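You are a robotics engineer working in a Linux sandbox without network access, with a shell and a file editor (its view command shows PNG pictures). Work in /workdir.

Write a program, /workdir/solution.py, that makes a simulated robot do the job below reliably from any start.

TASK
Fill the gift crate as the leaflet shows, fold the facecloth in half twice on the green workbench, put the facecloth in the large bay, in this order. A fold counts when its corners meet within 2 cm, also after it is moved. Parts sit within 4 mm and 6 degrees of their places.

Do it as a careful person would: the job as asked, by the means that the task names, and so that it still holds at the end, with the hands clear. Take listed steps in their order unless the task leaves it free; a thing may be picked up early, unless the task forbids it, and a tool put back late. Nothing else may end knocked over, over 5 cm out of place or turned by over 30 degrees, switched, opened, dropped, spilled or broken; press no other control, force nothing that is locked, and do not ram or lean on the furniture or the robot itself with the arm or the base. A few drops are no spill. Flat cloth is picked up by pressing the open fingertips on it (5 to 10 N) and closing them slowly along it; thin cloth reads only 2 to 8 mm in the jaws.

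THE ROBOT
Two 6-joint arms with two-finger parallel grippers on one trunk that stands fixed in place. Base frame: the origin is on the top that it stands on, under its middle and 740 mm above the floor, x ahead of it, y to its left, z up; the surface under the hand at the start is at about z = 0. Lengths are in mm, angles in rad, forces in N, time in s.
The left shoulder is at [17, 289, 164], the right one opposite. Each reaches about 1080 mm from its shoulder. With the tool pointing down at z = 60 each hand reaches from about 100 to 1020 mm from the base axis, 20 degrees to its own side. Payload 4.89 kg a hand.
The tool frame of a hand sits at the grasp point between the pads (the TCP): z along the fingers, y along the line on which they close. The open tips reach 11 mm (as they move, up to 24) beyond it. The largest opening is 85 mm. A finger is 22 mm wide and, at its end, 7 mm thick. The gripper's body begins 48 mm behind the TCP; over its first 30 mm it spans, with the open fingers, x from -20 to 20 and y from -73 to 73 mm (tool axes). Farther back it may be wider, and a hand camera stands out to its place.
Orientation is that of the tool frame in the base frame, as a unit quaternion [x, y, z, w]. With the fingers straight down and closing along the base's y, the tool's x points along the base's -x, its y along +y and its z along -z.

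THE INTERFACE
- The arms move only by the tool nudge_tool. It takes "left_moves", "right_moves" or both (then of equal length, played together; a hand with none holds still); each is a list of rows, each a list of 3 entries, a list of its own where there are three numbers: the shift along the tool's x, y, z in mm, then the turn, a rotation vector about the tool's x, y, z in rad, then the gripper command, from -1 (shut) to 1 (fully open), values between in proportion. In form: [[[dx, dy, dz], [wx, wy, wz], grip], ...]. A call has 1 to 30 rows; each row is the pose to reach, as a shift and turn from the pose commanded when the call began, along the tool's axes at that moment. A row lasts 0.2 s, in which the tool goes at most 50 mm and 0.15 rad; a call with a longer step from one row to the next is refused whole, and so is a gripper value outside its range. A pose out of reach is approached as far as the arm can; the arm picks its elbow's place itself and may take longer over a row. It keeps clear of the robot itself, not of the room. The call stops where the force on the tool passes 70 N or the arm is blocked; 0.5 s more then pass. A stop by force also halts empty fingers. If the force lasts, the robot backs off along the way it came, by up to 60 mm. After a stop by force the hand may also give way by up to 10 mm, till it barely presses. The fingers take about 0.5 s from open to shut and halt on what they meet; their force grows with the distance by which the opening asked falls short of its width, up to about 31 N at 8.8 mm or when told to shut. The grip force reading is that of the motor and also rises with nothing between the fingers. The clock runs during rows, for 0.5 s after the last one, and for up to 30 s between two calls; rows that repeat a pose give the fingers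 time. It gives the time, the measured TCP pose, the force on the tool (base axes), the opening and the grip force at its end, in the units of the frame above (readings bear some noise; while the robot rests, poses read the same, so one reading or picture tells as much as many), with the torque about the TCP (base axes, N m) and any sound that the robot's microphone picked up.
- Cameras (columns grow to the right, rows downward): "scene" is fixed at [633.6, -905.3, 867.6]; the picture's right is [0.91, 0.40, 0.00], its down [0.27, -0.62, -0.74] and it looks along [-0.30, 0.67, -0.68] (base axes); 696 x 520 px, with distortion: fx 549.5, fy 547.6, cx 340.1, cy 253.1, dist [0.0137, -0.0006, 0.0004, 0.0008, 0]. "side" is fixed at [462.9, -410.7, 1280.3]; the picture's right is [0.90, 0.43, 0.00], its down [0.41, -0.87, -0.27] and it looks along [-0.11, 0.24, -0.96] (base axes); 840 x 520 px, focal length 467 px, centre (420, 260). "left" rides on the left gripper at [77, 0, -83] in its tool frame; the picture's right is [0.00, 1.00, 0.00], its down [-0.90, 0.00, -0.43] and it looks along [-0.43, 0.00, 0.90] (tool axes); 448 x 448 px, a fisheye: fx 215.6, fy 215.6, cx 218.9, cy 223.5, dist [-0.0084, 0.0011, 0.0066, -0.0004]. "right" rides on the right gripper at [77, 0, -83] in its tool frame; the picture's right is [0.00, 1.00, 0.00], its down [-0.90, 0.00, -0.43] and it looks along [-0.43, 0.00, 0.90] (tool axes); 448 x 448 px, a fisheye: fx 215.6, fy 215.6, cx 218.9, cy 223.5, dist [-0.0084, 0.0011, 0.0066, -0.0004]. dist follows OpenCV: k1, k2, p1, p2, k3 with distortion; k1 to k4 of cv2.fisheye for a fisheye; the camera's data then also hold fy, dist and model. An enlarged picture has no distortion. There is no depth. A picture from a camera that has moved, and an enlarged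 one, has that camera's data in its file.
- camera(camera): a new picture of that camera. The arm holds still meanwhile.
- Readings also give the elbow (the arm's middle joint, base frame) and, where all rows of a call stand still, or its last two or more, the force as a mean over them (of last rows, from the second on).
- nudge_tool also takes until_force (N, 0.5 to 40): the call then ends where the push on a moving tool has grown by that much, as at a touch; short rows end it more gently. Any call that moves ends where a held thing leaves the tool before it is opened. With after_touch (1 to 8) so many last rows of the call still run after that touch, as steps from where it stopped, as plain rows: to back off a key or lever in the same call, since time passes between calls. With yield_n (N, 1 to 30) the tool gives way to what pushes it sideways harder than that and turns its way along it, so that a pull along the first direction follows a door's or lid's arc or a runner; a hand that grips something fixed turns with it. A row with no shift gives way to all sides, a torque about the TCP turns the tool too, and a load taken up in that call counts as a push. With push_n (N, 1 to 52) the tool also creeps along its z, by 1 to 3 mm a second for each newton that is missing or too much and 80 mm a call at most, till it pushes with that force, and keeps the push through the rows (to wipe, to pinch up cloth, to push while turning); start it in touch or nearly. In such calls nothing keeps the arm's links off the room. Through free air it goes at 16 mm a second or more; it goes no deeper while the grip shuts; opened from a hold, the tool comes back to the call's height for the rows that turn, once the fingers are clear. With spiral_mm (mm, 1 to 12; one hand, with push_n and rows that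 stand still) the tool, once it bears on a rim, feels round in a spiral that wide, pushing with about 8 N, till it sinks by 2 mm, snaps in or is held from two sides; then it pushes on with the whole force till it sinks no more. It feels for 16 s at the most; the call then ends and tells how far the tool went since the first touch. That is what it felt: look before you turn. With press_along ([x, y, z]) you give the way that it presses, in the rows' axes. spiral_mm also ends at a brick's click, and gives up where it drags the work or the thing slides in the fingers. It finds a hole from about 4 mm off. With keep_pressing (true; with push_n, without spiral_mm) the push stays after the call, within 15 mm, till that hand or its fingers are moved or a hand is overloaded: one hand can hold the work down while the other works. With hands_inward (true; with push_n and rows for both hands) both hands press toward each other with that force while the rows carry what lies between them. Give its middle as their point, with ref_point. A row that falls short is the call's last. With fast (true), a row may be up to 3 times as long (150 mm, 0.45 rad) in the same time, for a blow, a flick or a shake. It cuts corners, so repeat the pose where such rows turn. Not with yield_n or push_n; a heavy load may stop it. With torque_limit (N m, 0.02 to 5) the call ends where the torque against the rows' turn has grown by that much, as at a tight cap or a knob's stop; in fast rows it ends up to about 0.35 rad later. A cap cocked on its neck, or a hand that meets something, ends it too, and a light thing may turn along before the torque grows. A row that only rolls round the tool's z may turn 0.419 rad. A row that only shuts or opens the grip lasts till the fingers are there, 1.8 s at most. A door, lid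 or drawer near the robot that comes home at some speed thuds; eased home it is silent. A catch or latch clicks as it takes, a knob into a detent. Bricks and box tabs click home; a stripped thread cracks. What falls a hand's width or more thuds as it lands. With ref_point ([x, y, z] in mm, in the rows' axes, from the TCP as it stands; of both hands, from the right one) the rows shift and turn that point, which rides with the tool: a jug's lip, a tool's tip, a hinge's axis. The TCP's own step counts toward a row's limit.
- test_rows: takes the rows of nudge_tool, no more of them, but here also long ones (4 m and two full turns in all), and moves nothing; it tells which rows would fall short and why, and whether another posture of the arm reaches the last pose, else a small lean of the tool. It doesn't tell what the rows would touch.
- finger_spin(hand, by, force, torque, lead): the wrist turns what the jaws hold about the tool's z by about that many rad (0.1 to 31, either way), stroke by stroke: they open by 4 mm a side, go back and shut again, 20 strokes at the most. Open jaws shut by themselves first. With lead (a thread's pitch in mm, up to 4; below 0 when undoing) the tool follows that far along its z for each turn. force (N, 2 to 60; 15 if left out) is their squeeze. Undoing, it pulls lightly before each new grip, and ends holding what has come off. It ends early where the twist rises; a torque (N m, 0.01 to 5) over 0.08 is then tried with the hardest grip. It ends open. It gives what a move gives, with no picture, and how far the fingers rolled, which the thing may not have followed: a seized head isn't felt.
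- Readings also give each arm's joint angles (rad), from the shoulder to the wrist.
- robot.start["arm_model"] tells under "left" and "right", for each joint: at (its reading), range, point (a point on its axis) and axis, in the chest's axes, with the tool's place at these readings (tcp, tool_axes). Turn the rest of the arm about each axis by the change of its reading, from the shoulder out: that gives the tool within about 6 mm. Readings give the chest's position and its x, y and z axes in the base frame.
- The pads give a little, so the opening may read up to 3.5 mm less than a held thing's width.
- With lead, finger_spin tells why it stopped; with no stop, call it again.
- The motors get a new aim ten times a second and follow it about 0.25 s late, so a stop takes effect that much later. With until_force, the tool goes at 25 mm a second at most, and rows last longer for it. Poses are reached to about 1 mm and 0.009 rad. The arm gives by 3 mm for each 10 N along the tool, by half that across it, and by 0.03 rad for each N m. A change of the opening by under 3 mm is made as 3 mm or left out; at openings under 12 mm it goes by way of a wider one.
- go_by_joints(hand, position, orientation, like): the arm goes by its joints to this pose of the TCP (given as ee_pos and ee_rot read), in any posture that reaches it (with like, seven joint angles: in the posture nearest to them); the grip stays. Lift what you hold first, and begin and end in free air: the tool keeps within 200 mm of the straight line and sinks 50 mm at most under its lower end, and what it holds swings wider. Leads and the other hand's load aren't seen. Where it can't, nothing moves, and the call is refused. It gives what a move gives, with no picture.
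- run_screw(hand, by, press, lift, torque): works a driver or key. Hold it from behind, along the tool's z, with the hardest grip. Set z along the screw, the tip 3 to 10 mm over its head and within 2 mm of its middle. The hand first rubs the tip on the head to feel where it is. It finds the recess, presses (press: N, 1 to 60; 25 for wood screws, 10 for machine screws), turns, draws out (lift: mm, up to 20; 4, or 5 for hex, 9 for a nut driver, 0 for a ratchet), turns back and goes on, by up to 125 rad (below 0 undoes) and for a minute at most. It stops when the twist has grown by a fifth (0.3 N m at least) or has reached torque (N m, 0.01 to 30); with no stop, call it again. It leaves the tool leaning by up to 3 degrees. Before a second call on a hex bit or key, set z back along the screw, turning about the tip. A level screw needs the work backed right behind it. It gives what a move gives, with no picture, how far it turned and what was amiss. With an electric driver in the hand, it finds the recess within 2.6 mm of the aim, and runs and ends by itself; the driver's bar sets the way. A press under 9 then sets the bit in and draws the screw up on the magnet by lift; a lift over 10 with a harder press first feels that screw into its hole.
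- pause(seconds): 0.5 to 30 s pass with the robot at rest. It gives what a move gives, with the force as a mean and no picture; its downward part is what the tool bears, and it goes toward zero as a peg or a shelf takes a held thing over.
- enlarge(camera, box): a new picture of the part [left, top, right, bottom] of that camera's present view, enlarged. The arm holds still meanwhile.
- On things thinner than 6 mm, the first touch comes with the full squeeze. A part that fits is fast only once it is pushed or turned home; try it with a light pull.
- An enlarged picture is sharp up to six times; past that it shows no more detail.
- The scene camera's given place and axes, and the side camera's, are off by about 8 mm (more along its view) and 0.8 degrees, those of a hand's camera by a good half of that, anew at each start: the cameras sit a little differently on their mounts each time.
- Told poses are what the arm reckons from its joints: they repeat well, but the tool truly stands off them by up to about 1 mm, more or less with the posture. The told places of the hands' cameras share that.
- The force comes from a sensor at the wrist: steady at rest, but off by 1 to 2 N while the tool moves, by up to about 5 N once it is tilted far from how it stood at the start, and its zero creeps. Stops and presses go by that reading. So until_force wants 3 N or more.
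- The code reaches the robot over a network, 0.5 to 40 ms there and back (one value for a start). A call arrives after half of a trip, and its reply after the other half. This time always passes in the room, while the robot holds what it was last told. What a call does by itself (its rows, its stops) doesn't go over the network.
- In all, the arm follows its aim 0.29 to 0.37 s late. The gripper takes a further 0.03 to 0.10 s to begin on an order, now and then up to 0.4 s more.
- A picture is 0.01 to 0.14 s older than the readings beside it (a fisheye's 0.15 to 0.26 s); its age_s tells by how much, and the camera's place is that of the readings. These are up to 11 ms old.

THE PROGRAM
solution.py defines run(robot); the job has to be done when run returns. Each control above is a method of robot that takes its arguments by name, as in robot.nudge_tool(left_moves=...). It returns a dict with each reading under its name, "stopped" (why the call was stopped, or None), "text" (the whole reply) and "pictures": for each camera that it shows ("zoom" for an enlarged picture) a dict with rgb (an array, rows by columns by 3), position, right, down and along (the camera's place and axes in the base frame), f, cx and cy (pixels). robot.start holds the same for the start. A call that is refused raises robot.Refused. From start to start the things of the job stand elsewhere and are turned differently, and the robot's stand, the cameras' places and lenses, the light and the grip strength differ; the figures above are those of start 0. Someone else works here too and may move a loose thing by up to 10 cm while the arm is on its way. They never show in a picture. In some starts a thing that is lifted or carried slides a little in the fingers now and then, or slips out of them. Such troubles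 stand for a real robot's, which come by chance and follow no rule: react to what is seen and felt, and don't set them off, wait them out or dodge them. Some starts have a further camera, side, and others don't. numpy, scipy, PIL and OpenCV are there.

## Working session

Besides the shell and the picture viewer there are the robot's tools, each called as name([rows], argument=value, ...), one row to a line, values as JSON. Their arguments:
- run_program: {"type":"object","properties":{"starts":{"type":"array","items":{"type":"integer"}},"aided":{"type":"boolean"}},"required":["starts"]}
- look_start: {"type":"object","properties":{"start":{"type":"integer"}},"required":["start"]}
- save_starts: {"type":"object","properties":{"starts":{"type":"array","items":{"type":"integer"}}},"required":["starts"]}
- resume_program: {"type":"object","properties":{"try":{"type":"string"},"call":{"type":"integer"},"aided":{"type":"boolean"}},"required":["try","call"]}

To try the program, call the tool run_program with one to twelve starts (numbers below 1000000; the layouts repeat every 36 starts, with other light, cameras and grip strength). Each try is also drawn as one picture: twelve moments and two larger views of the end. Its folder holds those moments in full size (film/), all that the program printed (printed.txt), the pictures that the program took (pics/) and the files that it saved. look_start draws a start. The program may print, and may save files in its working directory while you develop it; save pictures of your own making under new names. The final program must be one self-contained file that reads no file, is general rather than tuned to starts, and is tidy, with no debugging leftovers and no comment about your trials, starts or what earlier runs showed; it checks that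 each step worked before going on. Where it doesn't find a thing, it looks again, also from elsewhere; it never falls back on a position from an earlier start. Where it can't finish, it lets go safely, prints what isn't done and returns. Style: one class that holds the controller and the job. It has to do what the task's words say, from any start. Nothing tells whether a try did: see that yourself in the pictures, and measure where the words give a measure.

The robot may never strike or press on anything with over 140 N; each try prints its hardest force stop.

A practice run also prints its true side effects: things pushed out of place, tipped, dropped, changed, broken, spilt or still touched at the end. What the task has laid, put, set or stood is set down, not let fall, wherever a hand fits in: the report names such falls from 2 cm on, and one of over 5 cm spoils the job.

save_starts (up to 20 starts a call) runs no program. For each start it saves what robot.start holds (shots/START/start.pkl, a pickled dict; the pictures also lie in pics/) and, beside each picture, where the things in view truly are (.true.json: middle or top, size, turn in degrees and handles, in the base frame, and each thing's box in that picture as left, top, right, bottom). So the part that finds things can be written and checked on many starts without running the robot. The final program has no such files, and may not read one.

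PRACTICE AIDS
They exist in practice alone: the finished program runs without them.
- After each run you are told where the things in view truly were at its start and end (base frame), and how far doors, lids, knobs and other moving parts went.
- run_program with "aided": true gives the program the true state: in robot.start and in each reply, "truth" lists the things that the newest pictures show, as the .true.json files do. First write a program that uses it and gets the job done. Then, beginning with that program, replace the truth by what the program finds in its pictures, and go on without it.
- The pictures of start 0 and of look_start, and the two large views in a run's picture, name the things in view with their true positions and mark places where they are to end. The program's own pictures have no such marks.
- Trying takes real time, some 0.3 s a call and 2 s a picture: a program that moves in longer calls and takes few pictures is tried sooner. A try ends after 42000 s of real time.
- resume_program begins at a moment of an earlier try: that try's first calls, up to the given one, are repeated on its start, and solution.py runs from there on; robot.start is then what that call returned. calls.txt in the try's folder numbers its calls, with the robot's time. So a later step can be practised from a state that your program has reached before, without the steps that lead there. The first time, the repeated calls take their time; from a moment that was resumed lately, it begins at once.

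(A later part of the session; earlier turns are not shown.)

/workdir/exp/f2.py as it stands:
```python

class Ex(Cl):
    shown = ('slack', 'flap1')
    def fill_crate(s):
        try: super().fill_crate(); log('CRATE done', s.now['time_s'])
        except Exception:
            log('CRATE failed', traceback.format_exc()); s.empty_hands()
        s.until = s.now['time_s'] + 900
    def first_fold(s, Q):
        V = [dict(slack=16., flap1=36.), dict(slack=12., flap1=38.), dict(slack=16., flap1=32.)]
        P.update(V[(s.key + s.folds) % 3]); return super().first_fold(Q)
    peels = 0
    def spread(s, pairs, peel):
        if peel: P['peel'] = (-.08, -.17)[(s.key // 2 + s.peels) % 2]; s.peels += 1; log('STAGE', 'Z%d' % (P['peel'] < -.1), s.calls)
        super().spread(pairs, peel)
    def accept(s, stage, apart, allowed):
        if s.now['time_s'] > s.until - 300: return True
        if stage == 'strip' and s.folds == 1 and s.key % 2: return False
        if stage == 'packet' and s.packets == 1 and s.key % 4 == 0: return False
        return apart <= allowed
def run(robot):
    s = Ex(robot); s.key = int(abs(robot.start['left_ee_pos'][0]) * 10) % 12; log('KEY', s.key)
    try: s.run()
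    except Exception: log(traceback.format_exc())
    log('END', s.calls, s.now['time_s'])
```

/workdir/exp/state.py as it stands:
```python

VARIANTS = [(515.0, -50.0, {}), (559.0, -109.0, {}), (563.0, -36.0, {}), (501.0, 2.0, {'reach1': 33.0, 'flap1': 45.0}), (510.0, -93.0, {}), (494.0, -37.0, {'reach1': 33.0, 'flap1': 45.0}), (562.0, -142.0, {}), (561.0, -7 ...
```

```bash
cd /workdir; ls; wc -l parts/*.py exp/debug.py exp/f2.py; cat tools/build.sh; cat parts/00_head.py
```

```text
__pycache__
exp
parts
parts_053
pics
runs
shots
solution.py
start0
tools
view
    81 parts/00_head.py
   336 parts/10_motion.py
   117 parts/20_camera.py
   175 parts/25_fit.py
   160 parts/27_find.py
   149 parts/30_scene.py
   496 parts/35_parts.py
   694 parts/40_cloth.py
    62 parts/90_job.py
     4 parts/99_run.py
   111 exp/debug.py
    25 exp/f2.py
  2410 total
#!/bin/bash
# build.sh [experiment [state]]  -> solution.py
cd /workdir
if [ -n "$1" ]; then cat $(ls parts/*.py | grep -v 99_run) exp/debug.py ${2:+exp/state.py} exp/$1.py > solution.py; else cat parts/*.py | grep -v 'self.report(' > solution.py; fi
python3 -m py_compile solution.py && wc -l solution.py; date
"""Fill the gift crate, fold the facecloth in half twice and lay it in the large bay.

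A pose is [x, y, z, lean_x, lean_y, yaw]: the tool points straight down, is turned by yaw
about the vertical and then leant by the level rotation vector (lean_x, lean_y).
Lengths are in mm, angles in rad, forces in N.
"""
import itertools

import cv2
import numpy as np
from scipy import ndimage
from scipy.optimize import least_squares
from scipy.spatial.distance import cdist
from scipy.spatial.transform import Rotation

HANDS = ("left", "right")
UP = np.array([0.0, 0.0, 1.0])
TOOL_DOWN = np.diag([-1.0, 1.0, -1.0])
FULL_GAP = 85.0

MOUNT_SLACK = (5.0, 5.0, 8.0, 0.01, 0.01, 0.01)
SLACK_FREE = (30.0, 30.0, 10.0, 0.2, 0.2, 0.4)
SLACK_NEAR = (5.0, 5.0, 3.0, 0.05, 0.05, 0.1)
SLACK_FIXED = (0.3, 0.3, 0.3, 0.003, 0.003, 0.003)
SLACK_LEVEL = (30.0, 30.0, 0.01, 1e-4, 1e-4, 0.3)
SLACK_RESTING = (10.0, 10.0, 0.2, 0.002, 0.002, 0.2)
SLACK_COARSE = (30.0, 30.0, 5.0, 0.01, 0.01, 0.3)

NAMES = {"long": "long divider", "short": "short divider", "pink": "pink bottle", "teal": "teal flask",
         "orange": "orange bottle", "purple": "purple jar", "blue": "blue bottle"}

# Hue, its spread and the least saturation.
COLOURS = {"wood": (42.0, 12.5, 0.25), "brown": (20.0, 10.0, 0.28), "orange": (24.0, 9.0, 0.58),
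           "bench": (132.0, 34.0, 0.08), "teal": (177.0, 11.0, 0.45), "blue": (218.0, 16.0, 0.4),
           "purple": (272.0, 20.0, 0.3), "pink": (342.0, 20.0, 0.18), "white": (0.0, 180.0, 0.0)}

BOARD_TOP = 8.0
CRATE_HALF = (126.0, 129.0, 20.0)
CRATE_FLOOR, SLOT_TOP, CRATE_RIM = 5.0, 36.5, 40.0
# The middle of the large bay along the crate's x, and its half size.
LARGE_BAY = (27.0, 93.0, 123.0)
DIVIDERS = {"long": (122.5, 2.0, 18.0), "short": (22.5, 2.0, 18.0)}
# Radius, heights of shoulder and neck, radius of the cap, whole height.
BOTTLES = {"pink": (19.2, 52.0, 62.0, 10.1, 84.0), "teal": (20.0, 71.0, 79.0, 12.0, 96.0),
           "orange": (19.8, 59.5, 67.0, 16.7, 86.0), "purple": (20.5, 39.0, 41.5, 20.3, 56.0),
           "blue": (19.5, 52.0, 61.0, 13.8, 78.0)}
# The leaflet's steps: each part with its place in the crate, x towards the large bay, and its turn.
STEPS = ([("long", -72.0, 0.0, np.pi / 2)] + [("short", -97.0, y, 0.0) for y in (-75.0, -25.0, 25.0, 75.0)]
         + [(kind, -97.0, 50.0 * bay - 100.0, 0.0) for bay, kind in enumerate(("pink", "teal", "orange", "purple", "blue"))])
LEAFLET_HALF = 210.0
LEAFLET_FACE = ((96.0, 2.0), (-45.0, 265.0))
CLOTH_SIDE = 300.0
# A pinch: the opening it starts with, and how far it lies from the side and from the held edge of the cloth.
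PINCH_GAP, PINCH_ASIDE, PINCH_INSET = 50.0, 24.0, 46.0
RELEASE_GAP = 34.0
# How far the inner layer comes to stand out by going round the second crease.
INNER_GAIN = 19.0
P = dict(gap1=50.0, reach1=33.0, aside1=24.0, tilt1=0.001, push1=7.0, flap1=36.0, high1=14.5, tilt4=0.001, shift=11.0, peel=-0.1, slack=16.0, aside2=24.0, aside3=22.0, reach2=36.0, flap2=19.0, high2=24.0, gap2=50.0, push2=7.0, tilt2=0.25, reach3=62.0, tilt3=0.26, gap3=78.0, push3=16.0)


class Job:
    """The controller of both arms and the job that they do."""

    def __init__(self, robot):
        self.robot = robot
        self.start = robot.start
        self.now = dict(robot.start)
        self.gap = {hand: FULL_GAP for hand in HANDS}
        self.mount = {hand: np.zeros(6) for hand in HANDS}
        self.lens = {hand: self.lens_in_tool(hand) for hand in HANDS}
        self.gain = {hand: np.ones(3) for hand in HANDS}
        self.held = {hand: None for hand in HANDS}
        self.things = {}
        self.bench = np.zeros((0, 2), np.float32)
        self.leaflet_home = None
        self.cloth = None
        self.lane = None
        self.strips = []
        self.seated = []
        self.tried = []
        self.obstacles = {"mast": self.rings([(z, 36.0) for z in np.arange(0.0, 1000.0, 40.0)])[::3]}
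```

```bash
cd /workdir; cat parts/10_motion.py
```

```text
    # ------------------------------------------------------------------ geometry

    @staticmethod
    def turn(vector):
        return Rotation.from_rotvec(vector).as_matrix()

    @staticmethod
    def unit(vector):
        vector = np.asarray(vector, float)
        return vector / max(np.linalg.norm(vector), 1e-9)

    @staticmethod
    def heading(angle):
        return np.array([np.cos(angle), np.sin(angle), 0.0])

    @staticmethod
    def bearing(vector):
        return float(np.arctan2(vector[1], vector[0]))

    @staticmethod
    def wrap(angle, near=0.0, period=2 * np.pi):
        return near + (angle - near + period / 2) % period - period / 2

    @staticmethod
    def at(point, z=None, yaw=0.0, lean=(0.0, 0.0)):
        """A pose at this point, or over it at the height z."""
        return np.array([point[0], point[1], point[2] if z is None else z, lean[0], lean[1], yaw], float)

    @staticmethod
    def shifted(pose, shift):
        return np.asarray(pose, float) + np.r_[shift, 0.0, 0.0, 0.0]

    def near(self, pose, other):
        """The same pose with its yaw changed by whole turns to that of another."""
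        return self.at(pose, None, self.wrap(pose[5], other[5]), pose[3:5])

    def lean_to(self, way, angle):
        """The lean that swings the fingertips towards a level direction."""
        return (np.cross(self.unit([way[0], way[1], 0.0]), UP) * angle)[:2]

    def axes(self, pose):
        return self.turn([pose[3], pose[4], 0.0]) @ self.turn([0.0, 0.0, pose[5]]) @ TOOL_DOWN

    def pose_of(self, hand, point, axes):
        """The pose with these tool axes, its yaw in the range that the wrist has there."""
        swing = np.cross(-UP, axes[:, 2])
        lean = self.unit(swing) * np.arctan2(np.linalg.norm(swing), -axes[2, 2])
        yaw = self.bearing((self.turn(-lean) @ axes @ TOOL_DOWN)[:, 0])
        return self.unwound(hand, self.at(point, None, yaw, lean))

    # ------------------------------------------------------------------ the arms' shape

    @staticmethod
    def other(hand):
        return HANDS[1 - HANDS.index(hand)]

    @staticmethod
    def base(hand):
        return np.array([60.0, 420.0 if hand == "left" else -420.0, 164.0])

    def outward(self, hand, point):
        """The heading of the arm that holds its tool upright at this point."""
        way = np.asarray(point[:2]) - self.base(hand)[:2]
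        aside = np.arcsin(134.0 / max(np.linalg.norm(way), 134.0))
        return self.bearing(way) + (aside if hand == "left" else -aside)

    def twist(self, hand, pose):
        """How far the wrist is rolled from the middle of its range, in the sense of the yaw."""
        axes = self.axes(pose)
        cross = np.cross(axes[:, 2], np.cross(UP, self.heading(self.outward(hand, pose[:3] - 242.0 * axes[:, 2]))))
        return -np.arctan2(cross @ axes[:, 1], -cross @ axes[:, 0])

    def unwound(self, hand, pose):
        """The same pose with its yaw changed by whole turns into the range of the wrist."""
        twist = self.twist(hand, pose)
        return self.at(pose, None, self.wrap(pose[5] - twist, self.outward(hand, pose)) + twist, pose[3:5])

    def posture(self, hand, pose):
        """Joint angles and link capsules of the elbow-up arm at a pose; None if out of reach."""
        side = 1.0 if hand == "right" else -1.0
        axes, base = self.axes(pose), self.base(hand)
        wrist = pose[:3] - 242.0 * axes[:, 2]
        if np.linalg.norm((wrist - base)[:2]) < 150.0:
            return None
        heading = self.outward(hand, wrist)
        ahead = self.heading(heading)
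        inward = side * np.cross(UP, ahead)
        cross = side * np.cross(axes[:, 2], inward)
        if np.linalg.norm(cross) < 0.25:
            return None
        cross = self.unit(cross)
        knuckle = wrist - 100.0 * cross
        forearm_end = knuckle - 127.0 * inward
        out, rise = (forearm_end - base) @ ahead, forearm_end[2] - base[2]
        span = np.hypot(out, rise)
        if not 170.0 < span < 795.0:
            return None
        shoulder_lean = np.arctan2(out, rise) - np.arccos((425.0**2 + span**2 - 392.0**2) / (850.0 * span))
        elbow_bend = np.pi - np.arccos((425.0**2 + 392.0**2 - span**2) / (850.0 * 392.0))
        pitch = shoulder_lean + elbow_bend - np.arctan2(cross @ ahead, cross[2]) + np.pi / 2
        bend = np.arccos(np.clip(axes[:, 2] @ inward, -1.0, 1.0))
        roll = side * np.arctan2(cross @ axes[:, 1], -cross @ axes[:, 0])
        joints = np.array([side * heading, shoulder_lean, 0.0, elbow_bend, pitch, bend, roll])
        limits = np.array(self.start["arm_model"][hand]["range"])
        if np.any((joints < limits[:, 0] + 0.03)[[0, 1, 3, 4, 5, 6]] | (joints > limits[:, 1] - 0.03)[[0, 1, 3, 4, 5, 6]]):
            return None
        shoulder = base + 138.0 * inward
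        elbow = shoulder + 425.0 * (np.sin(shoulder_lean) * ahead + np.cos(shoulder_lean) * UP)
        camera = pose[:3] + axes @ [80.0, 0.0, -98.0]
        links = [(shoulder, elbow, 59.0), (shoulder + 20.0 * inward, base, 62.0), (elbow + 9.0 * inward, elbow - 111.0 * inward, 57.0),
                 (elbow - 131.0 * inward, forearm_end, 41.0), (forearm_end - 20.0 * inward, knuckle + 5.0 * inward, 43.0),
                 (knuckle - 10.0 * cross, wrist + 10.0 * cross, 43.0), (wrist - 20.0 * axes[:, 2], pose[:3] - 115.0 * axes[:, 2], 42.0),
                 (camera, pose[:3] - 125.0 * axes[:, 2], 26.0)]
        return {"joints": joints, "links": links}

    @staticmethod
    def tip_reach(gap):
        """How far the fingertips stand beyond the TCP."""
        return float(np.interp(gap, [0, 20, 43, 60, 75, 85], [24.0, 24.0, 22.0, 19.0, 15.0, 11.0]))

    def hand_boxes(self, gap):
        """The gripper as boxes (middle, half size) in the tool frame."""
        tip, half = self.tip_reach(gap), gap / 2
        boxes = [((0.0, 0.0, -70.0), (20.0, 62.0 + 0.13 * gap, 22.0))]
        for side in (-1.0, 1.0):
            boxes.append(((0.0, side * (half + 3.75), tip - 19.0), (11.0, 3.75, 19.0)))
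            boxes.append(((0.0, side * (half + 10.0), tip - 38.0), (14.0, 10.0, 10.0)))
            boxes.append(((0.0, side * (half + 17.0), tip - 58.0), (19.0, 20.0, 10.0)))
        return boxes

    @staticmethod
    def link_distance(points, a, b):
        along = np.clip((points - a) @ (b - a) / ((b - a) @ (b - a)), 0.0, 1.0)
        return np.linalg.norm(points - a - along[:, None] * (b - a), axis=1)

    def arm_spheres(self, hand, pose, gap, fingers=True):
        """An arm with its gripper as spheres: rows of middle and radius."""
        posture = self.posture(hand, pose)
        links = [(a, b, radius + (0.0 if number else 15.0)) for number, (a, b, radius) in enumerate(posture["links"] if posture else [])]
        spheres = [np.c_[np.linspace(a, b, 2 + int(np.linalg.norm(b - a) / 30)), np.full(2 + int(np.linalg.norm(b - a) / 30), radius)]
                   for a, b, radius in links]
        for y, z, radius in ((gap / 2, 10.0, 14.0), (gap / 2 + 8.0, -20.0, 18.0), (gap / 4 + 28.0, -55.0, 26.0), (20.0, -90.0, 34.0))[0 if fingers else 2:]:
            spheres.append(np.c_[pose[:3] + np.array([[0.0, y, z], [0.0, -y, z]]) @ self.axes(pose).T, [radius] * 2])
        return np.concatenate(spheres)

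    @staticmethod
    def spheres_apart(first, second):
        return float((cdist(first[:, :3], second[:, :3]) - first[:, 3:] - second[:, 3]).min())

    def arms_apart(self, poses, gap=FULL_GAP, fingers=True):
        return self.spheres_apart(*(self.arm_spheres(hand, poses[hand], gap, fingers) for hand in HANDS))

    def clearance(self, hand, pose, gap=FULL_GAP, ignore=(), load=True, only_arm=False, pinching=False):
        """The least distance of arm, gripper and load from the known things and the bench top.

        A hand that pinches cloth has none of the things between its fingers, and its low wrist keeps farther off them.
        """
        posture = self.posture(hand, pose)
        if posture is None:
            return -1000.0
        axes = self.axes(pose)
        least = min(min(a[2], b[2]) - radius for a, b, radius in posture["links"])
        clouds = [cloud for name, cloud in self.obstacles.items() if name not in ignore]
        points = np.concatenate(clouds) if clouds else np.full((1, 3), 1e4)
        for number, (a, b, radius) in enumerate(posture["links"]):
            nearest = self.link_distance(points[points[:, 2] > min(a[2], b[2]) - radius - 100.0], a, b).min(initial=1e4)
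            least = min(least, nearest - radius - (20.0 if pinching and number > 2 else 0.0))
        if only_arm:
            return float(least)
        local = (points[np.linalg.norm(points - pose[:3], axis=1) < 260.0] - pose[:3]) @ axes
        boxes = self.hand_boxes(gap)
        if pinching:
            boxes.append(((0.0, 0.0, self.tip_reach(gap) - 19.0), (11.0, gap / 2, 19.0)))
        if load and self.held[hand]:
            corners = self.corners(self.held[hand])
            boxes.append(((corners.max(axis=0) + corners.min(axis=0)) / 2, np.ptp(corners, axis=0) / 2))
        for middle, half in boxes:
            beyond = np.abs(local - middle) - half
            apart = np.linalg.norm(np.maximum(beyond, 0.0), axis=1) + np.minimum(beyond.max(axis=1), 0.0)
            least = min(least, apart.min(initial=1e4))
            if middle[2] < -25.0:
                least = min(least, pose[2] + axes[2] @ middle - np.abs(axes[2]) @ half)
        return float(least)

    def way_clearance(self, hand, path, gap, floor=-np.inf):
        """The least clearance along a path, from the things and from the other arm; it ends early under the floor."""
        other, least = self.other(hand), np.inf
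        spheres = self.arm_spheres(other, self.pose(other), self.gap[other])
        for a, b in zip(path, path[1:]):
            for pose in np.linspace(a, b, 2 + int(np.linalg.norm((b - a) * [1, 1, 1, 200, 200, 100]) / 30))[1:]:
                apart = self.spheres_apart(self.arm_spheres(hand, pose, gap), spheres)
                least = min(least, self.clearance(hand, pose, gap), apart - 18.0)
                if least <= floor:
                    return least
        return least

    def ways(self, hand, here, goal):
        """Paths from one pose to another: up, across and down at first, then by ever other detours."""
        top = max(here[2], goal[2])
        for pull, rise in sorted(itertools.product((0.0, 70.0, 140.0, -80.0), (0.0, 30.0, 70.0, 130.0, 210.0, 300.0)),
                                 key=lambda way: abs(way[0]) + way[1]):
            ends = [self.at(pose, min(top + rise, max(top, 480.0)), pose[5], pose[3:5]) for pose in (here, goal)]
            middle = (ends[0] + ends[1]) / 2
            middle = self.shifted(middle, pull * self.unit((self.base(hand) - middle[:3]) * [1, 1, 0]))
            if min(here[2], goal[2]) > 230.0 and not pull and not rise:
                yield [here, goal]
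            yield [here, ends[0], middle, ends[1], goal]
        chance = np.random.default_rng(0)
        for spread in np.linspace(60.0, 220.0, 250):
            vias = [self.shifted(pose, chance.uniform(-spread, spread, 3) + 60.0 * UP) for pose in (here, goal)]
            yield [here, *(self.at(via, max(via[2], 160.0), via[5], via[3:5]) for via in vias), goal]

    def plan_way(self, hand, goal, gap):
        """The first of the ways that keeps clear, or else the clearest, and its clearance."""
        here, best = self.pose(hand), (-np.inf, [goal])
        wanted = min(28.0, self.clearance(hand, here, gap), self.way_clearance(hand, [goal, goal], gap)) - 4.0
        for number, path in enumerate(self.ways(hand, here, goal)):
            least = self.way_clearance(hand, path, gap, best[0] + 1.0)
            if least > best[0] + 1.0:
                best = (least, [pose for before, pose in zip(path, path[1:]) if np.abs(pose - before).max() > 1e-6] or [goal])
            if best[0] >= wanted or (number >= 24 and best[0] > 12.0):
                break
        return best

    # ------------------------------------------------------------------ moving

    def call(self, name, **arguments):
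        try:
            reply = getattr(self.robot, name)(**arguments)
        except self.robot.Refused as refusal:
            raise RuntimeError(f"the robot refused a call: {refusal}") from refusal
        self.now.update(reply)
        return reply

    def tool(self, hand):
        """The measured place and axes of a tool."""
        return np.array(self.now[hand + "_ee_pos"], float), Rotation.from_quat(self.now[hand + "_ee_rot"]).as_matrix()

    def pose(self, hand):
        return self.pose_of(hand, *self.tool(hand))

    def opening(self, hand):
        return self.now[hand + "_finger_gap"]

    def row(self, hand, shift=(0.0, 0.0, 0.0), turn=(0.0, 0.0, 0.0)):
        return [[float(v) for v in shift], [float(v) for v in turn], float(2.0 * self.gap[hand] / FULL_GAP - 1.0)]

    def drive(self, paths, step=46.0, **options):
        """Lead one or both hands through equally many poses. True if they got to the end."""
        paths = {hand: [np.asarray(pose, float) for pose in path] for hand, path in paths.items()}
        last = {hand: self.pose(hand) for hand in paths}
        for _ in range(40):
            last = {hand: self.near(self.pose(hand), last[hand]) for hand in paths}
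            origin = {hand: self.tool(hand) for hand in paths}
            rows = {hand: [] for hand in paths}
            first = next(iter(paths))
            while paths[first] and len(rows[first]) < 30:
                ways = {hand: path[0] - last[hand] for hand, path in paths.items()}
                count = max(1, int(np.ceil(max(max(np.linalg.norm(way[:3]) / step,
                                                   (np.linalg.norm(way[3:5]) + abs(way[5])) / min(0.135, step / 110))
                                               for way in ways.values()))))
                for hand, (place, axes) in origin.items():
                    last[hand] = last[hand] + ways[hand] / count
                    turn = Rotation.from_matrix(axes.T @ self.axes(last[hand])).as_rotvec()
                    rows[hand].append(self.row(hand, axes.T @ (last[hand][:3] - place), turn))
                    if count == 1:
                        paths[hand].pop(0)
                if max(np.linalg.norm(made[-1][1]) for made in rows.values()) > 2.3:
                    break
            if self.call("nudge_tool", **{hand + "_moves": made for hand, made in rows.items()}, **options)["stopped"]:
                return False
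            if any(np.linalg.norm(self.tool(hand)[0] - last[hand][:3]) > 16.0 for hand in paths):
                self.now["stopped"] = "it cannot get there"
                return False
            if not paths[first]:
                return True
        return False

    def move(self, hand, *path, gap=None, **options):
        if gap is not None:
            self.gap[hand] = float(gap)
        return self.drive({hand: path}, **options)

    def set_gap(self, hands, gap, rows=1, **options):
        """Open or shut one or both grippers where they stand; more rows make it slower."""
        moves = {}
        for hand in [hands] if isinstance(hands, str) else hands:
            moves[hand + "_moves"] = []
            for between in np.linspace(self.gap[hand], gap, rows + 1)[1:]:
                self.gap[hand] = float(between)
                moves[hand + "_moves"].append(self.row(hand))
        return self.call("nudge_tool", **moves, **options)

    def go(self, hand, *path, **options):
        if not self.move(hand, *path, **options):
            raise RuntimeError(f"the {hand} arm was stopped: {self.now['stopped']}")

    def go_exactly(self, hand, goal, **options):
        for _ in range(3):
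            self.go(hand, goal, **options)
            if np.abs((self.pose(hand) - goal) * [1, 1, 0.5, 60, 60, 120]).max() < 0.15:
                break

    def travel(self, hand, goal, gap=None):
        """Go to a pose by a way that keeps clear of everything known; an empty other hand makes room."""
        goal = self.unwound(hand, goal)
        widest = max(self.gap[hand], gap or 0.0)
        least, path = self.plan_way(hand, goal, widest)
        if least < 10.0 and not self.held[self.other(hand)] and not self.parked(self.other(hand)) and not self.parked(hand, goal):
            self.park(self.other(hand))
            least, path = self.plan_way(hand, goal, widest)
        if least < -4.0:
            raise RuntimeError(f"no clear way for the {hand} arm")
        self.go(hand, *path, gap=gap, step=36.0 if self.held[hand] else 46.0)

    def home(self, hand):
        """A pose out of the way: as far to the arm's own side as the things there allow."""
        side = 1.0 if hand == "left" else -1.0
        poses = [self.at(self.base(hand) + 430.0 * self.heading(-side * angle), 420.0) for angle in (-0.1, 0.1, 0.3, 0.5, 0.7)]
        return max(poses, key=lambda pose: min(self.clearance(hand, pose, only_arm=True), 35.0))

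    def parked(self, hand, pose=None):
        return np.linalg.norm((self.pose(hand) if pose is None else pose)[:3] - self.home(hand)[:3]) < 30.0

    def park(self, hand):
        if not self.parked(hand):
            self.travel(hand, self.home(hand))

    def right_arms(self):
        """Bring an arm that stands in another posture into the one with the elbow up."""
        for hand in HANDS:
            posture = self.posture(hand, self.pose(hand))
            if posture is None or np.abs(posture["joints"] - self.now[hand + "_joint angles"]).max() > 0.4:
                self.call("go_by_joints", hand=hand, position=self.home(hand)[:3].tolist(), orientation=[0, 1, 0, 0],
                          like=self.posture(hand, self.home(hand))["joints"].tolist())
```

```bash
cd /workdir; cat parts/20_camera.py parts/25_fit.py
```

```text
    # ------------------------------------------------------------------ cameras

    def lens_in_tool(self, hand):
        """The told place and axes of a hand's camera in its tool frame."""
        place, axes = self.tool(hand)
        view = self.as_view(self.start["pictures"][hand], hand)
        return axes.T @ (view["place"] - place), axes.T @ view["axes"]

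    @staticmethod
    def as_view(picture, camera):
        axes = Rotation.from_matrix(np.array([picture["right"], picture["down"], picture["along"]]).T).as_matrix()
        return {"rgb": np.asarray(picture["rgb"]), "camera": camera, "axes": axes,
                "place": np.array(picture["position"], float), "model": picture.get("model"),
                "f": np.array([picture["f"], picture.get("fy", picture["f"])]),
                "middle": np.array([picture["cx"], picture["cy"]]) - 0.5, "dist": picture.get("dist")}

    def eye(self, view):
        """Place and axes of a view's camera, with what is known of its mount's error."""
        mount = self.mount.get(view["camera"], np.zeros(6))
        return view["place"] + view["axes"] @ mount[:3], view["axes"] @ self.turn(mount[3:])

    def project(self, view, points):
        """Pixels of points; those behind the camera come to lie far outside the picture."""
        place, axes = self.eye(view)
        local = (np.asarray(points, float) - place) @ axes
        depth = np.maximum(local[..., 2:], 1e-3)
        flat = local[..., :2] / depth
        if view["model"] == "fisheye":
            radius = np.maximum(np.linalg.norm(flat, axis=-1, keepdims=True), 1e-9)
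            angle = np.arctan(radius)
            flat = flat / radius * angle * np.polyval([*view["dist"][::-1], 1.0], angle**2)
        return np.clip(view["middle"] + view["f"] * flat, -1e4, 1e4)

    def rays(self, view, pixels):
        flat = (np.asarray(pixels, float) - view["middle"]) / view["f"]
        if view["model"] == "fisheye":
            radius = np.maximum(np.linalg.norm(flat, axis=-1, keepdims=True), 1e-9)
            angle = radius / np.polyval([*view["dist"][::-1], 1.0], radius**2)
            flat = flat / radius * np.tan(np.minimum(angle, 1.5))
        return np.concatenate([flat, np.ones_like(flat[..., :1])], axis=-1) @ self.eye(view)[1].T

    def on_level(self, view, pixels, z):
        """Where the rays of these pixels meet the level z."""
        place, rays = self.eye(view)[0], self.rays(view, pixels)
        return place + rays * ((z - place[2]) / np.minimum(rays[..., 2:], -1e-3))

    @staticmethod
    def sample(image, pixels, outside=0.0):
        """Bilinear values of an image at any array of pixels."""
        flat = np.asarray(pixels, np.float32).reshape(-1, 2)
        padded = np.zeros((-(-len(flat) // 1024) * 1024, 2), np.float32)
        padded[:len(flat)] = flat
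        values = cv2.remap(image, padded.reshape(-1, 1024, 2), None, cv2.INTER_LINEAR, borderValue=(outside,) * 4)
        return values.reshape((-1,) + image.shape[2:])[:len(flat)].reshape(np.shape(pixels)[:-1] + image.shape[2:])

    def look(self, hand, points=None, margin=0.0):
        """A picture of a hand's camera: the whole view, or enlarged to these points and a margin round them."""
        if points is None:
            view = self.as_view(self.call("camera", camera=hand)["pictures"][hand], hand)
        else:
            view = self.as_view(self.call("enlarge", camera=hand, box=self.box_round(hand, points, margin))
                                ["pictures"]["zoom"], hand)
        view["tool"], view["gap"] = self.tool(hand), self.opening(hand)
        return view

    def lens_view(self, hand, place, axes):
        """What is known of a hand camera's view, were the tool to stand there."""
        return dict(self.as_view(self.start["pictures"][hand], hand), place=place + axes @ self.lens[hand][0],
                    axes=axes @ self.lens[hand][1], tool=(place, axes), gap=self.gap[hand])

    def box_round(self, hand, points, margin):
        lens = self.lens_view(hand, *self.tool(hand))
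        place, axes = self.eye(lens)
        around = np.atleast_2d(points)[:, None, :] + margin * np.r_[np.eye(3), -np.eye(3)]
        local = (around.reshape(-1, 3) - place) @ axes
        flat = local[:, :2] / np.maximum(local[:, 2:], 1.0)
        half = np.clip(np.ptp(flat, axis=0).max() / 2, 0.14, 1.1)
        middle = np.clip((flat.min(axis=0) + flat.max(axis=0)) / 2, half - [1.3, 1.5], [1.3, 1.5] - half)
        corners = np.array([[*(middle + half * np.array(signs)), 1.0] for signs in itertools.product((-1, 1), repeat=2)])
        pixels = self.project(lens, place + corners @ axes.T)
        box = [pixels[:2, 0].max(), pixels[::2, 1].max(), pixels[2:, 0].min(), pixels[1::2, 1].min()]
        return [int(np.clip(round(value), 0, lens["rgb"].shape[0])) for value in box]

    def over(self, hand, point, height, yaw=0.0, pitch=0.0):
        """The pose with the camera this high over a point; a pitch turns the camera towards straight down."""
        pose = self.at(point, height, yaw, self.lean_to(-self.heading(yaw), pitch))
        return self.shifted(pose, -self.axes(pose) @ self.lens[hand][0])

    def vantage(self, hand, eyes, points, yaws=None, beside=()):
        """A pose with the camera at one of the eyes that sees the points and keeps clear, also of these poses of the other arm."""
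        points, best = np.atleast_2d(points), (-np.inf, None)
        for rank, eye in enumerate(np.asarray(eyes, float)):
            sight = self.unit(points.mean(axis=0) - eye)
            lean = self.lean_to(sight, np.arccos(-sight[2])) if yaws is None else (0.0, 0.0)
            for yaw in np.arange(0.0, 2 * np.pi, np.pi / 4) if yaws is None else yaws:
                pose = self.at(eye, None, yaw, lean)
                pose = self.unwound(hand, self.shifted(pose, -self.axes(pose) @ self.lens[hand][0]))
                room = self.clearance(hand, pose)
                if room > 5.0:
                    room = min([room] + [self.arms_apart({hand: pose, self.other(hand): other}) - 20.0 for other in beside])
                    seen = self.visible(self.lens_view(hand, pose[:3], self.axes(pose)), points).mean()
                    merit = min(room, 35.0) + 80.0 * seen - 2.0 * abs(pose[5] - self.pose(hand)[5]) - abs(self.twist(hand, pose)) - 3.0 * rank
                    if room > 5.0 and merit > best[0]:
                        best = (merit, pose)
        return best[1]

    def look_from(self, hand, eyes, points, margin, yaws=None):
        """An enlarged view of points from one of the eyes, as a list: empty if the hand can't get to any."""
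        pose = self.vantage(hand, eyes, points, yaws)
        if pose is None:
            return []
        try:
            self.travel(hand, pose, gap=FULL_GAP)
        except RuntimeError:
            return []
        return [self.look(hand, points, margin)]

    # ------------------------------------------------------------------ colours

    def balance(self, view):
        """Take a camera's colour cast from the green of the bench."""
        logs = np.log(cv2.GaussianBlur(view["rgb"].astype(np.float32), (0, 0), 0.8) + 8.0)
        red, blue = logs[..., 0] - logs[..., 1], logs[..., 2] - logs[..., 1]
        green = (abs(red + 0.27) < 0.18) & (abs(blue + 0.16) < 0.28) & (logs[..., 1] > 4.55)
        if green.mean() > 0.02:
            self.gain[view["camera"]] = np.exp([-0.23 - np.median(red[green]), 0.0, -0.14 - np.median(blue[green])])

    @staticmethod
    def ramp(values, low, high):
        return np.clip((values - low) / (high - low), 0.0, 1.0)

    def shade(self, view, colour):
        """Per pixel, from 0 to 1, how well it matches a colour."""
        if "hsv" not in view:
            view["smooth"] = cv2.GaussianBlur(view["rgb"].astype(np.float32), (0, 0), 0.7)
            balanced = view["smooth"] * (self.gain[view["camera"]] / 255.0).astype(np.float32)
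            view["hsv"] = cv2.split(cv2.cvtColor(balanced, cv2.COLOR_RGB2HSV))
        if colour not in view:
            hue, saturation, value = view["hsv"]
            middle, spread, least = COLOURS[colour]
            if colour in ("wood", "brown"):
                hue = hue - 4.0 * self.ramp(saturation, 0.6, 1.0)
            if colour == "brown":
                hue = hue - np.clip(hue - middle, 0.0, 8.0 * self.ramp(value, 0.36, 0.2))
            match = self.ramp(abs(self.wrap(hue, middle, 360.0) - middle), spread + 2.0, spread - 2.0)
            match = match * self.ramp(saturation, least - 0.05, least + 0.05) * self.ramp(value, 0.05, 0.13)
            if colour == "white":
                match = self.ramp(saturation, 0.27, 0.19) * self.ramp(value, 0.3, 0.45)
            elif colour == "orange":
                match = match * self.ramp(saturation + value, 1.3, 1.42)
            elif colour == "brown":
                match = match * self.ramp(saturation + value, 1.48, 1.36)
            view[colour] = match.astype(np.float32)
        return view[colour]

    # ------------------------------------------------------------------ fitting shapes to pictures

    @staticmethod
    def box(half, middle=(0.0, 0.0, 0.0)):
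        return np.array(list(itertools.product((-1.0, 1.0), repeat=3))) * half + middle

    @staticmethod
    def rings(profile):
        angles = np.linspace(0.0, 2 * np.pi, 36, endpoint=False)
        return np.concatenate([np.c_[radius * np.cos(angles), radius * np.sin(angles), np.full(36, z)]
                               for z, radius in profile])

    def shape(self, kind):
        """A thing as convex solids in its own frame, each with its colour."""
        if kind == "crate":
            return [(self.box(CRATE_HALF, (0.0, 0.0, CRATE_HALF[2])), "wood")]
        if kind == "leaflet":
            return [(np.array([[x, y, z] for x, z in LEAFLET_FACE for y in (-LEAFLET_HALF, LEAFLET_HALF)]), "white")]
        if kind in DIVIDERS:
            return [(self.box(DIVIDERS[kind]), "brown")]
        radius, shoulder, neck, cap_radius, height = BOTTLES[kind]
        neck_radius = min(cap_radius, radius - 4.0) - 1.0
        body = [(0.0, radius - 1.5), (1.5, radius), (shoulder, radius),
                ((shoulder + neck) / 2, 0.6 * radius + 0.4 * neck_radius), (neck, neck_radius)]
        cap = [(neck, cap_radius), (height - 0.8, cap_radius), (height, cap_radius - 0.8)]
        return [(self.rings(body) - UP * height / 2, kind), (self.rings(cap) - UP * height / 2, "white")]

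    def thing(self, kind, place, axes):
        return {"kind": kind, "place": np.array(place, float), "axes": np.array(axes, float), "support": 0.0}

    @staticmethod
    def placed(thing, points):
        return thing["place"] + np.asarray(points, float) @ thing["axes"].T

    def corners(self, thing):
        return self.placed(thing, np.concatenate([points for points, _ in self.shape(thing["kind"])]))

    def visible(self, view, points):
        """Which points lie inside the picture and are not hidden by the gripper."""
        pixels = self.project(view, points)
        seen = np.all((pixels > 3.0) & (pixels < np.array(view["rgb"].shape[1::-1]) - 4.0), axis=-1)
        place, axes = view["tool"]
        origin, ways = (self.eye(view)[0] - place) @ axes, (points - self.eye(view)[0]) @ axes + 1e-9
        for middle, half in self.hand_boxes(view["gap"]):
            cuts = (np.array([np.subtract(middle, half) - 3.0, np.add(middle, half) + 3.0]) - origin) / ways[..., None, :]
            enter, leave = cuts.min(axis=-2).max(axis=-1), cuts.max(axis=-2).min(axis=-1)
            seen &= (enter > leave) | (enter > 1.0) | (leave < 0.0)
        return seen

    def silhouette(self, view, thing, points):
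        """Points along the outline of a solid, in its own frame, with the outward normals in the picture."""
        pixels = self.project(view, self.placed(thing, points))
        hull = cv2.convexHull(pixels.astype(np.float32), returnPoints=False)[:, 0]
        starts, ends = points[hull], points[np.roll(hull, -1)]
        lengths = np.linalg.norm(ends - starts, axis=1)
        counts = np.where(lengths > 6.0, np.ceil(np.sqrt(lengths) * 2.5), np.where(lengths > 3.7, 4, 1)).astype(int)
        edges = np.repeat(np.arange(len(hull)), counts)
        shares = np.concatenate([(np.arange(count) + 1.0) / (count + 1.0) for count in counts])[:, None]
        own = starts[edges] + shares * (ends - starts)[edges]
        along = (self.project(view, self.placed(thing, own + 0.01 * (ends - starts)[edges]))
                 - self.project(view, self.placed(thing, own)))
        normals = along[:, ::-1] * [1.0, -1.0] / np.maximum(np.linalg.norm(along, axis=1, keepdims=True), 1e-9)
        return own, normals

    def find_edges(self, view, thing, reach):
        """For points of a thing's outline the nearby edges in a picture, as far as reach to either side."""
        solids, found = self.shape(thing["kind"]), []
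        scale = np.linalg.norm(thing["place"] - self.eye(view)[0]) / view["f"][0]
        offsets = np.arange(-np.ceil(reach / scale) - 4.0, np.ceil(reach / scale) + 4.1, 0.5)
        for index, (points, colour) in enumerate(solids):
            own, normals = self.silhouette(view, thing, points)
            pixels = self.project(view, self.placed(thing, own))
            keep = self.visible(view, self.placed(thing, own)) & (self.placed(thing, own)[:, 2] > thing.get("hidden below", -np.inf))
            if len(solids) > 1:
                cover = cv2.convexHull(self.project(view, self.placed(thing, solids[1 - index][0])).astype(np.float32))
                covered = np.array([cv2.pointPolygonTest(cover, pixel, True) > -1.5 for pixel in pixels.tolist()])
                cap_in_front = (self.eye(view)[0] - thing["place"]) @ thing["axes"][:, 2] > solids[1][0][:, 2].min()
                keep &= ~covered | (cap_in_front and index == 1)
            if not keep.any():
                continue
            own, normals, pixels = own[keep], normals[keep], pixels[keep]
            lines = pixels[:, None] + offsets[:, None] * normals[:, None]
            match = ndimage.uniform_filter1d(self.sample(self.shade(view, colour), lines), 4, axis=1)
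            slope = np.linalg.norm(ndimage.gaussian_filter1d(self.sample(view["smooth"], lines), 1.2, axis=1, order=1), axis=2)
            dark = self.ramp(self.sample(view["hsv"][2], lines), 0.3, 0.18)
            slope = slope + 40.0 * dark * np.maximum(-ndimage.gaussian_filter1d(match, 1.2, axis=1, order=1), 0.0)
            inside = np.maximum(match[:, 4:-12], match[:, 1:-15])
            step = inside * (1.0 - (0.4 if colour == "white" else 0.9) * match[:, 14:-2])
            peak = (slope[:, 8:-8] >= slope[:, 7:-9]) & (slope[:, 8:-8] >= slope[:, 9:-7])
            score = step * np.sqrt(np.minimum(slope[:, 8:-8] / 8.0, 1.0)) * (0.3 + 0.7 * peak)
            best = (score * (1.0 - 0.35 * abs(offsets[8:-8]) / offsets[-9])).argmax(axis=1)
            rows = np.arange(len(best))
            before, top, after = (slope[rows, best + 8 + k] for k in (-1, 0, 1))
            shift = offsets[best + 8] + np.clip(0.25 * (after - before) / np.maximum(2 * top - before - after, 1e-3), -0.25, 0.25)
            found.append((own, normals, pixels + shift[:, None] * normals, score[rows, best], shift))
        if not found:
            return None
        own, normals, targets, weights, shifts = (np.concatenate(column) for column in zip(*found))
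        return {"view": view, "own": own, "normals": normals, "targets": targets, "weights": weights,
                "shifts": shifts, "scale": scale}

    def fit(self, thing, views, reach=12.0, slack=None, calibrate=None, frame=np.eye(3)):
        """The thing moved onto its outlines in the views; with calibrate, that hand's camera is set right too.

        slack tells how freely it may shift along and turn about the axes of the frame.
        Its support is the share of the outline that lies on a matching edge.
        """
        slack = np.r_[SLACK_FREE if slack is None else slack, 0.4, MOUNT_SLACK if calibrate else []]
        values = np.r_[np.zeros(7), self.mount[calibrate] if calibrate else []]
        moved = dict(thing)

        def misses(values, edges):
            moved.update(place=thing["place"] + frame @ values[:3], axes=self.turn(frame @ values[3:6]) @ thing["axes"])
            if calibrate:
                self.mount[calibrate] = values[7:]
            return np.concatenate([(np.sum((self.project(e["view"], self.placed(moved, e["own"])) - e["targets"])
                                           * e["normals"], axis=1) + values[6]) * e["scale"] for e in edges])

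        while True:
            edges = [e for e in (self.find_edges(view, moved, reach) for view in views) if e]
            if not edges:
                return dict(thing, support=0.0)
            if reach < 1.0:
                break
            trust = np.concatenate([self.ramp(e["weights"], 0.1, 0.6) / (0.3 + e["scale"] + reach / 4)**2 for e in edges])
            steps = np.diag(np.minimum(slack, 1.0) * 1e-3)
            slopes = np.array([(misses(values + step, edges) - misses(values - step, edges)) / (2 * step.max()) for step in steps]).T
            for _ in range(4):
                miss = misses(values, edges)
                weights = trust / (1.0 + (miss / (0.15 + reach / 5))**2)
                values = values - np.linalg.solve(slopes.T @ (weights[:, None] * slopes) + np.diag(slack**-2.0),
                                                  slopes.T @ (weights * miss) + values / slack**2)
            misses(values, edges)
            reach *= 0.65
        good = np.concatenate([(e["weights"] > 0.3) & (abs(e["shifts"]) < 0.8 + 0.6 / e["scale"]) for e in edges])
        return dict(moved, support=good.sum() / (len(good) + 4.0), swell=values[6])
```

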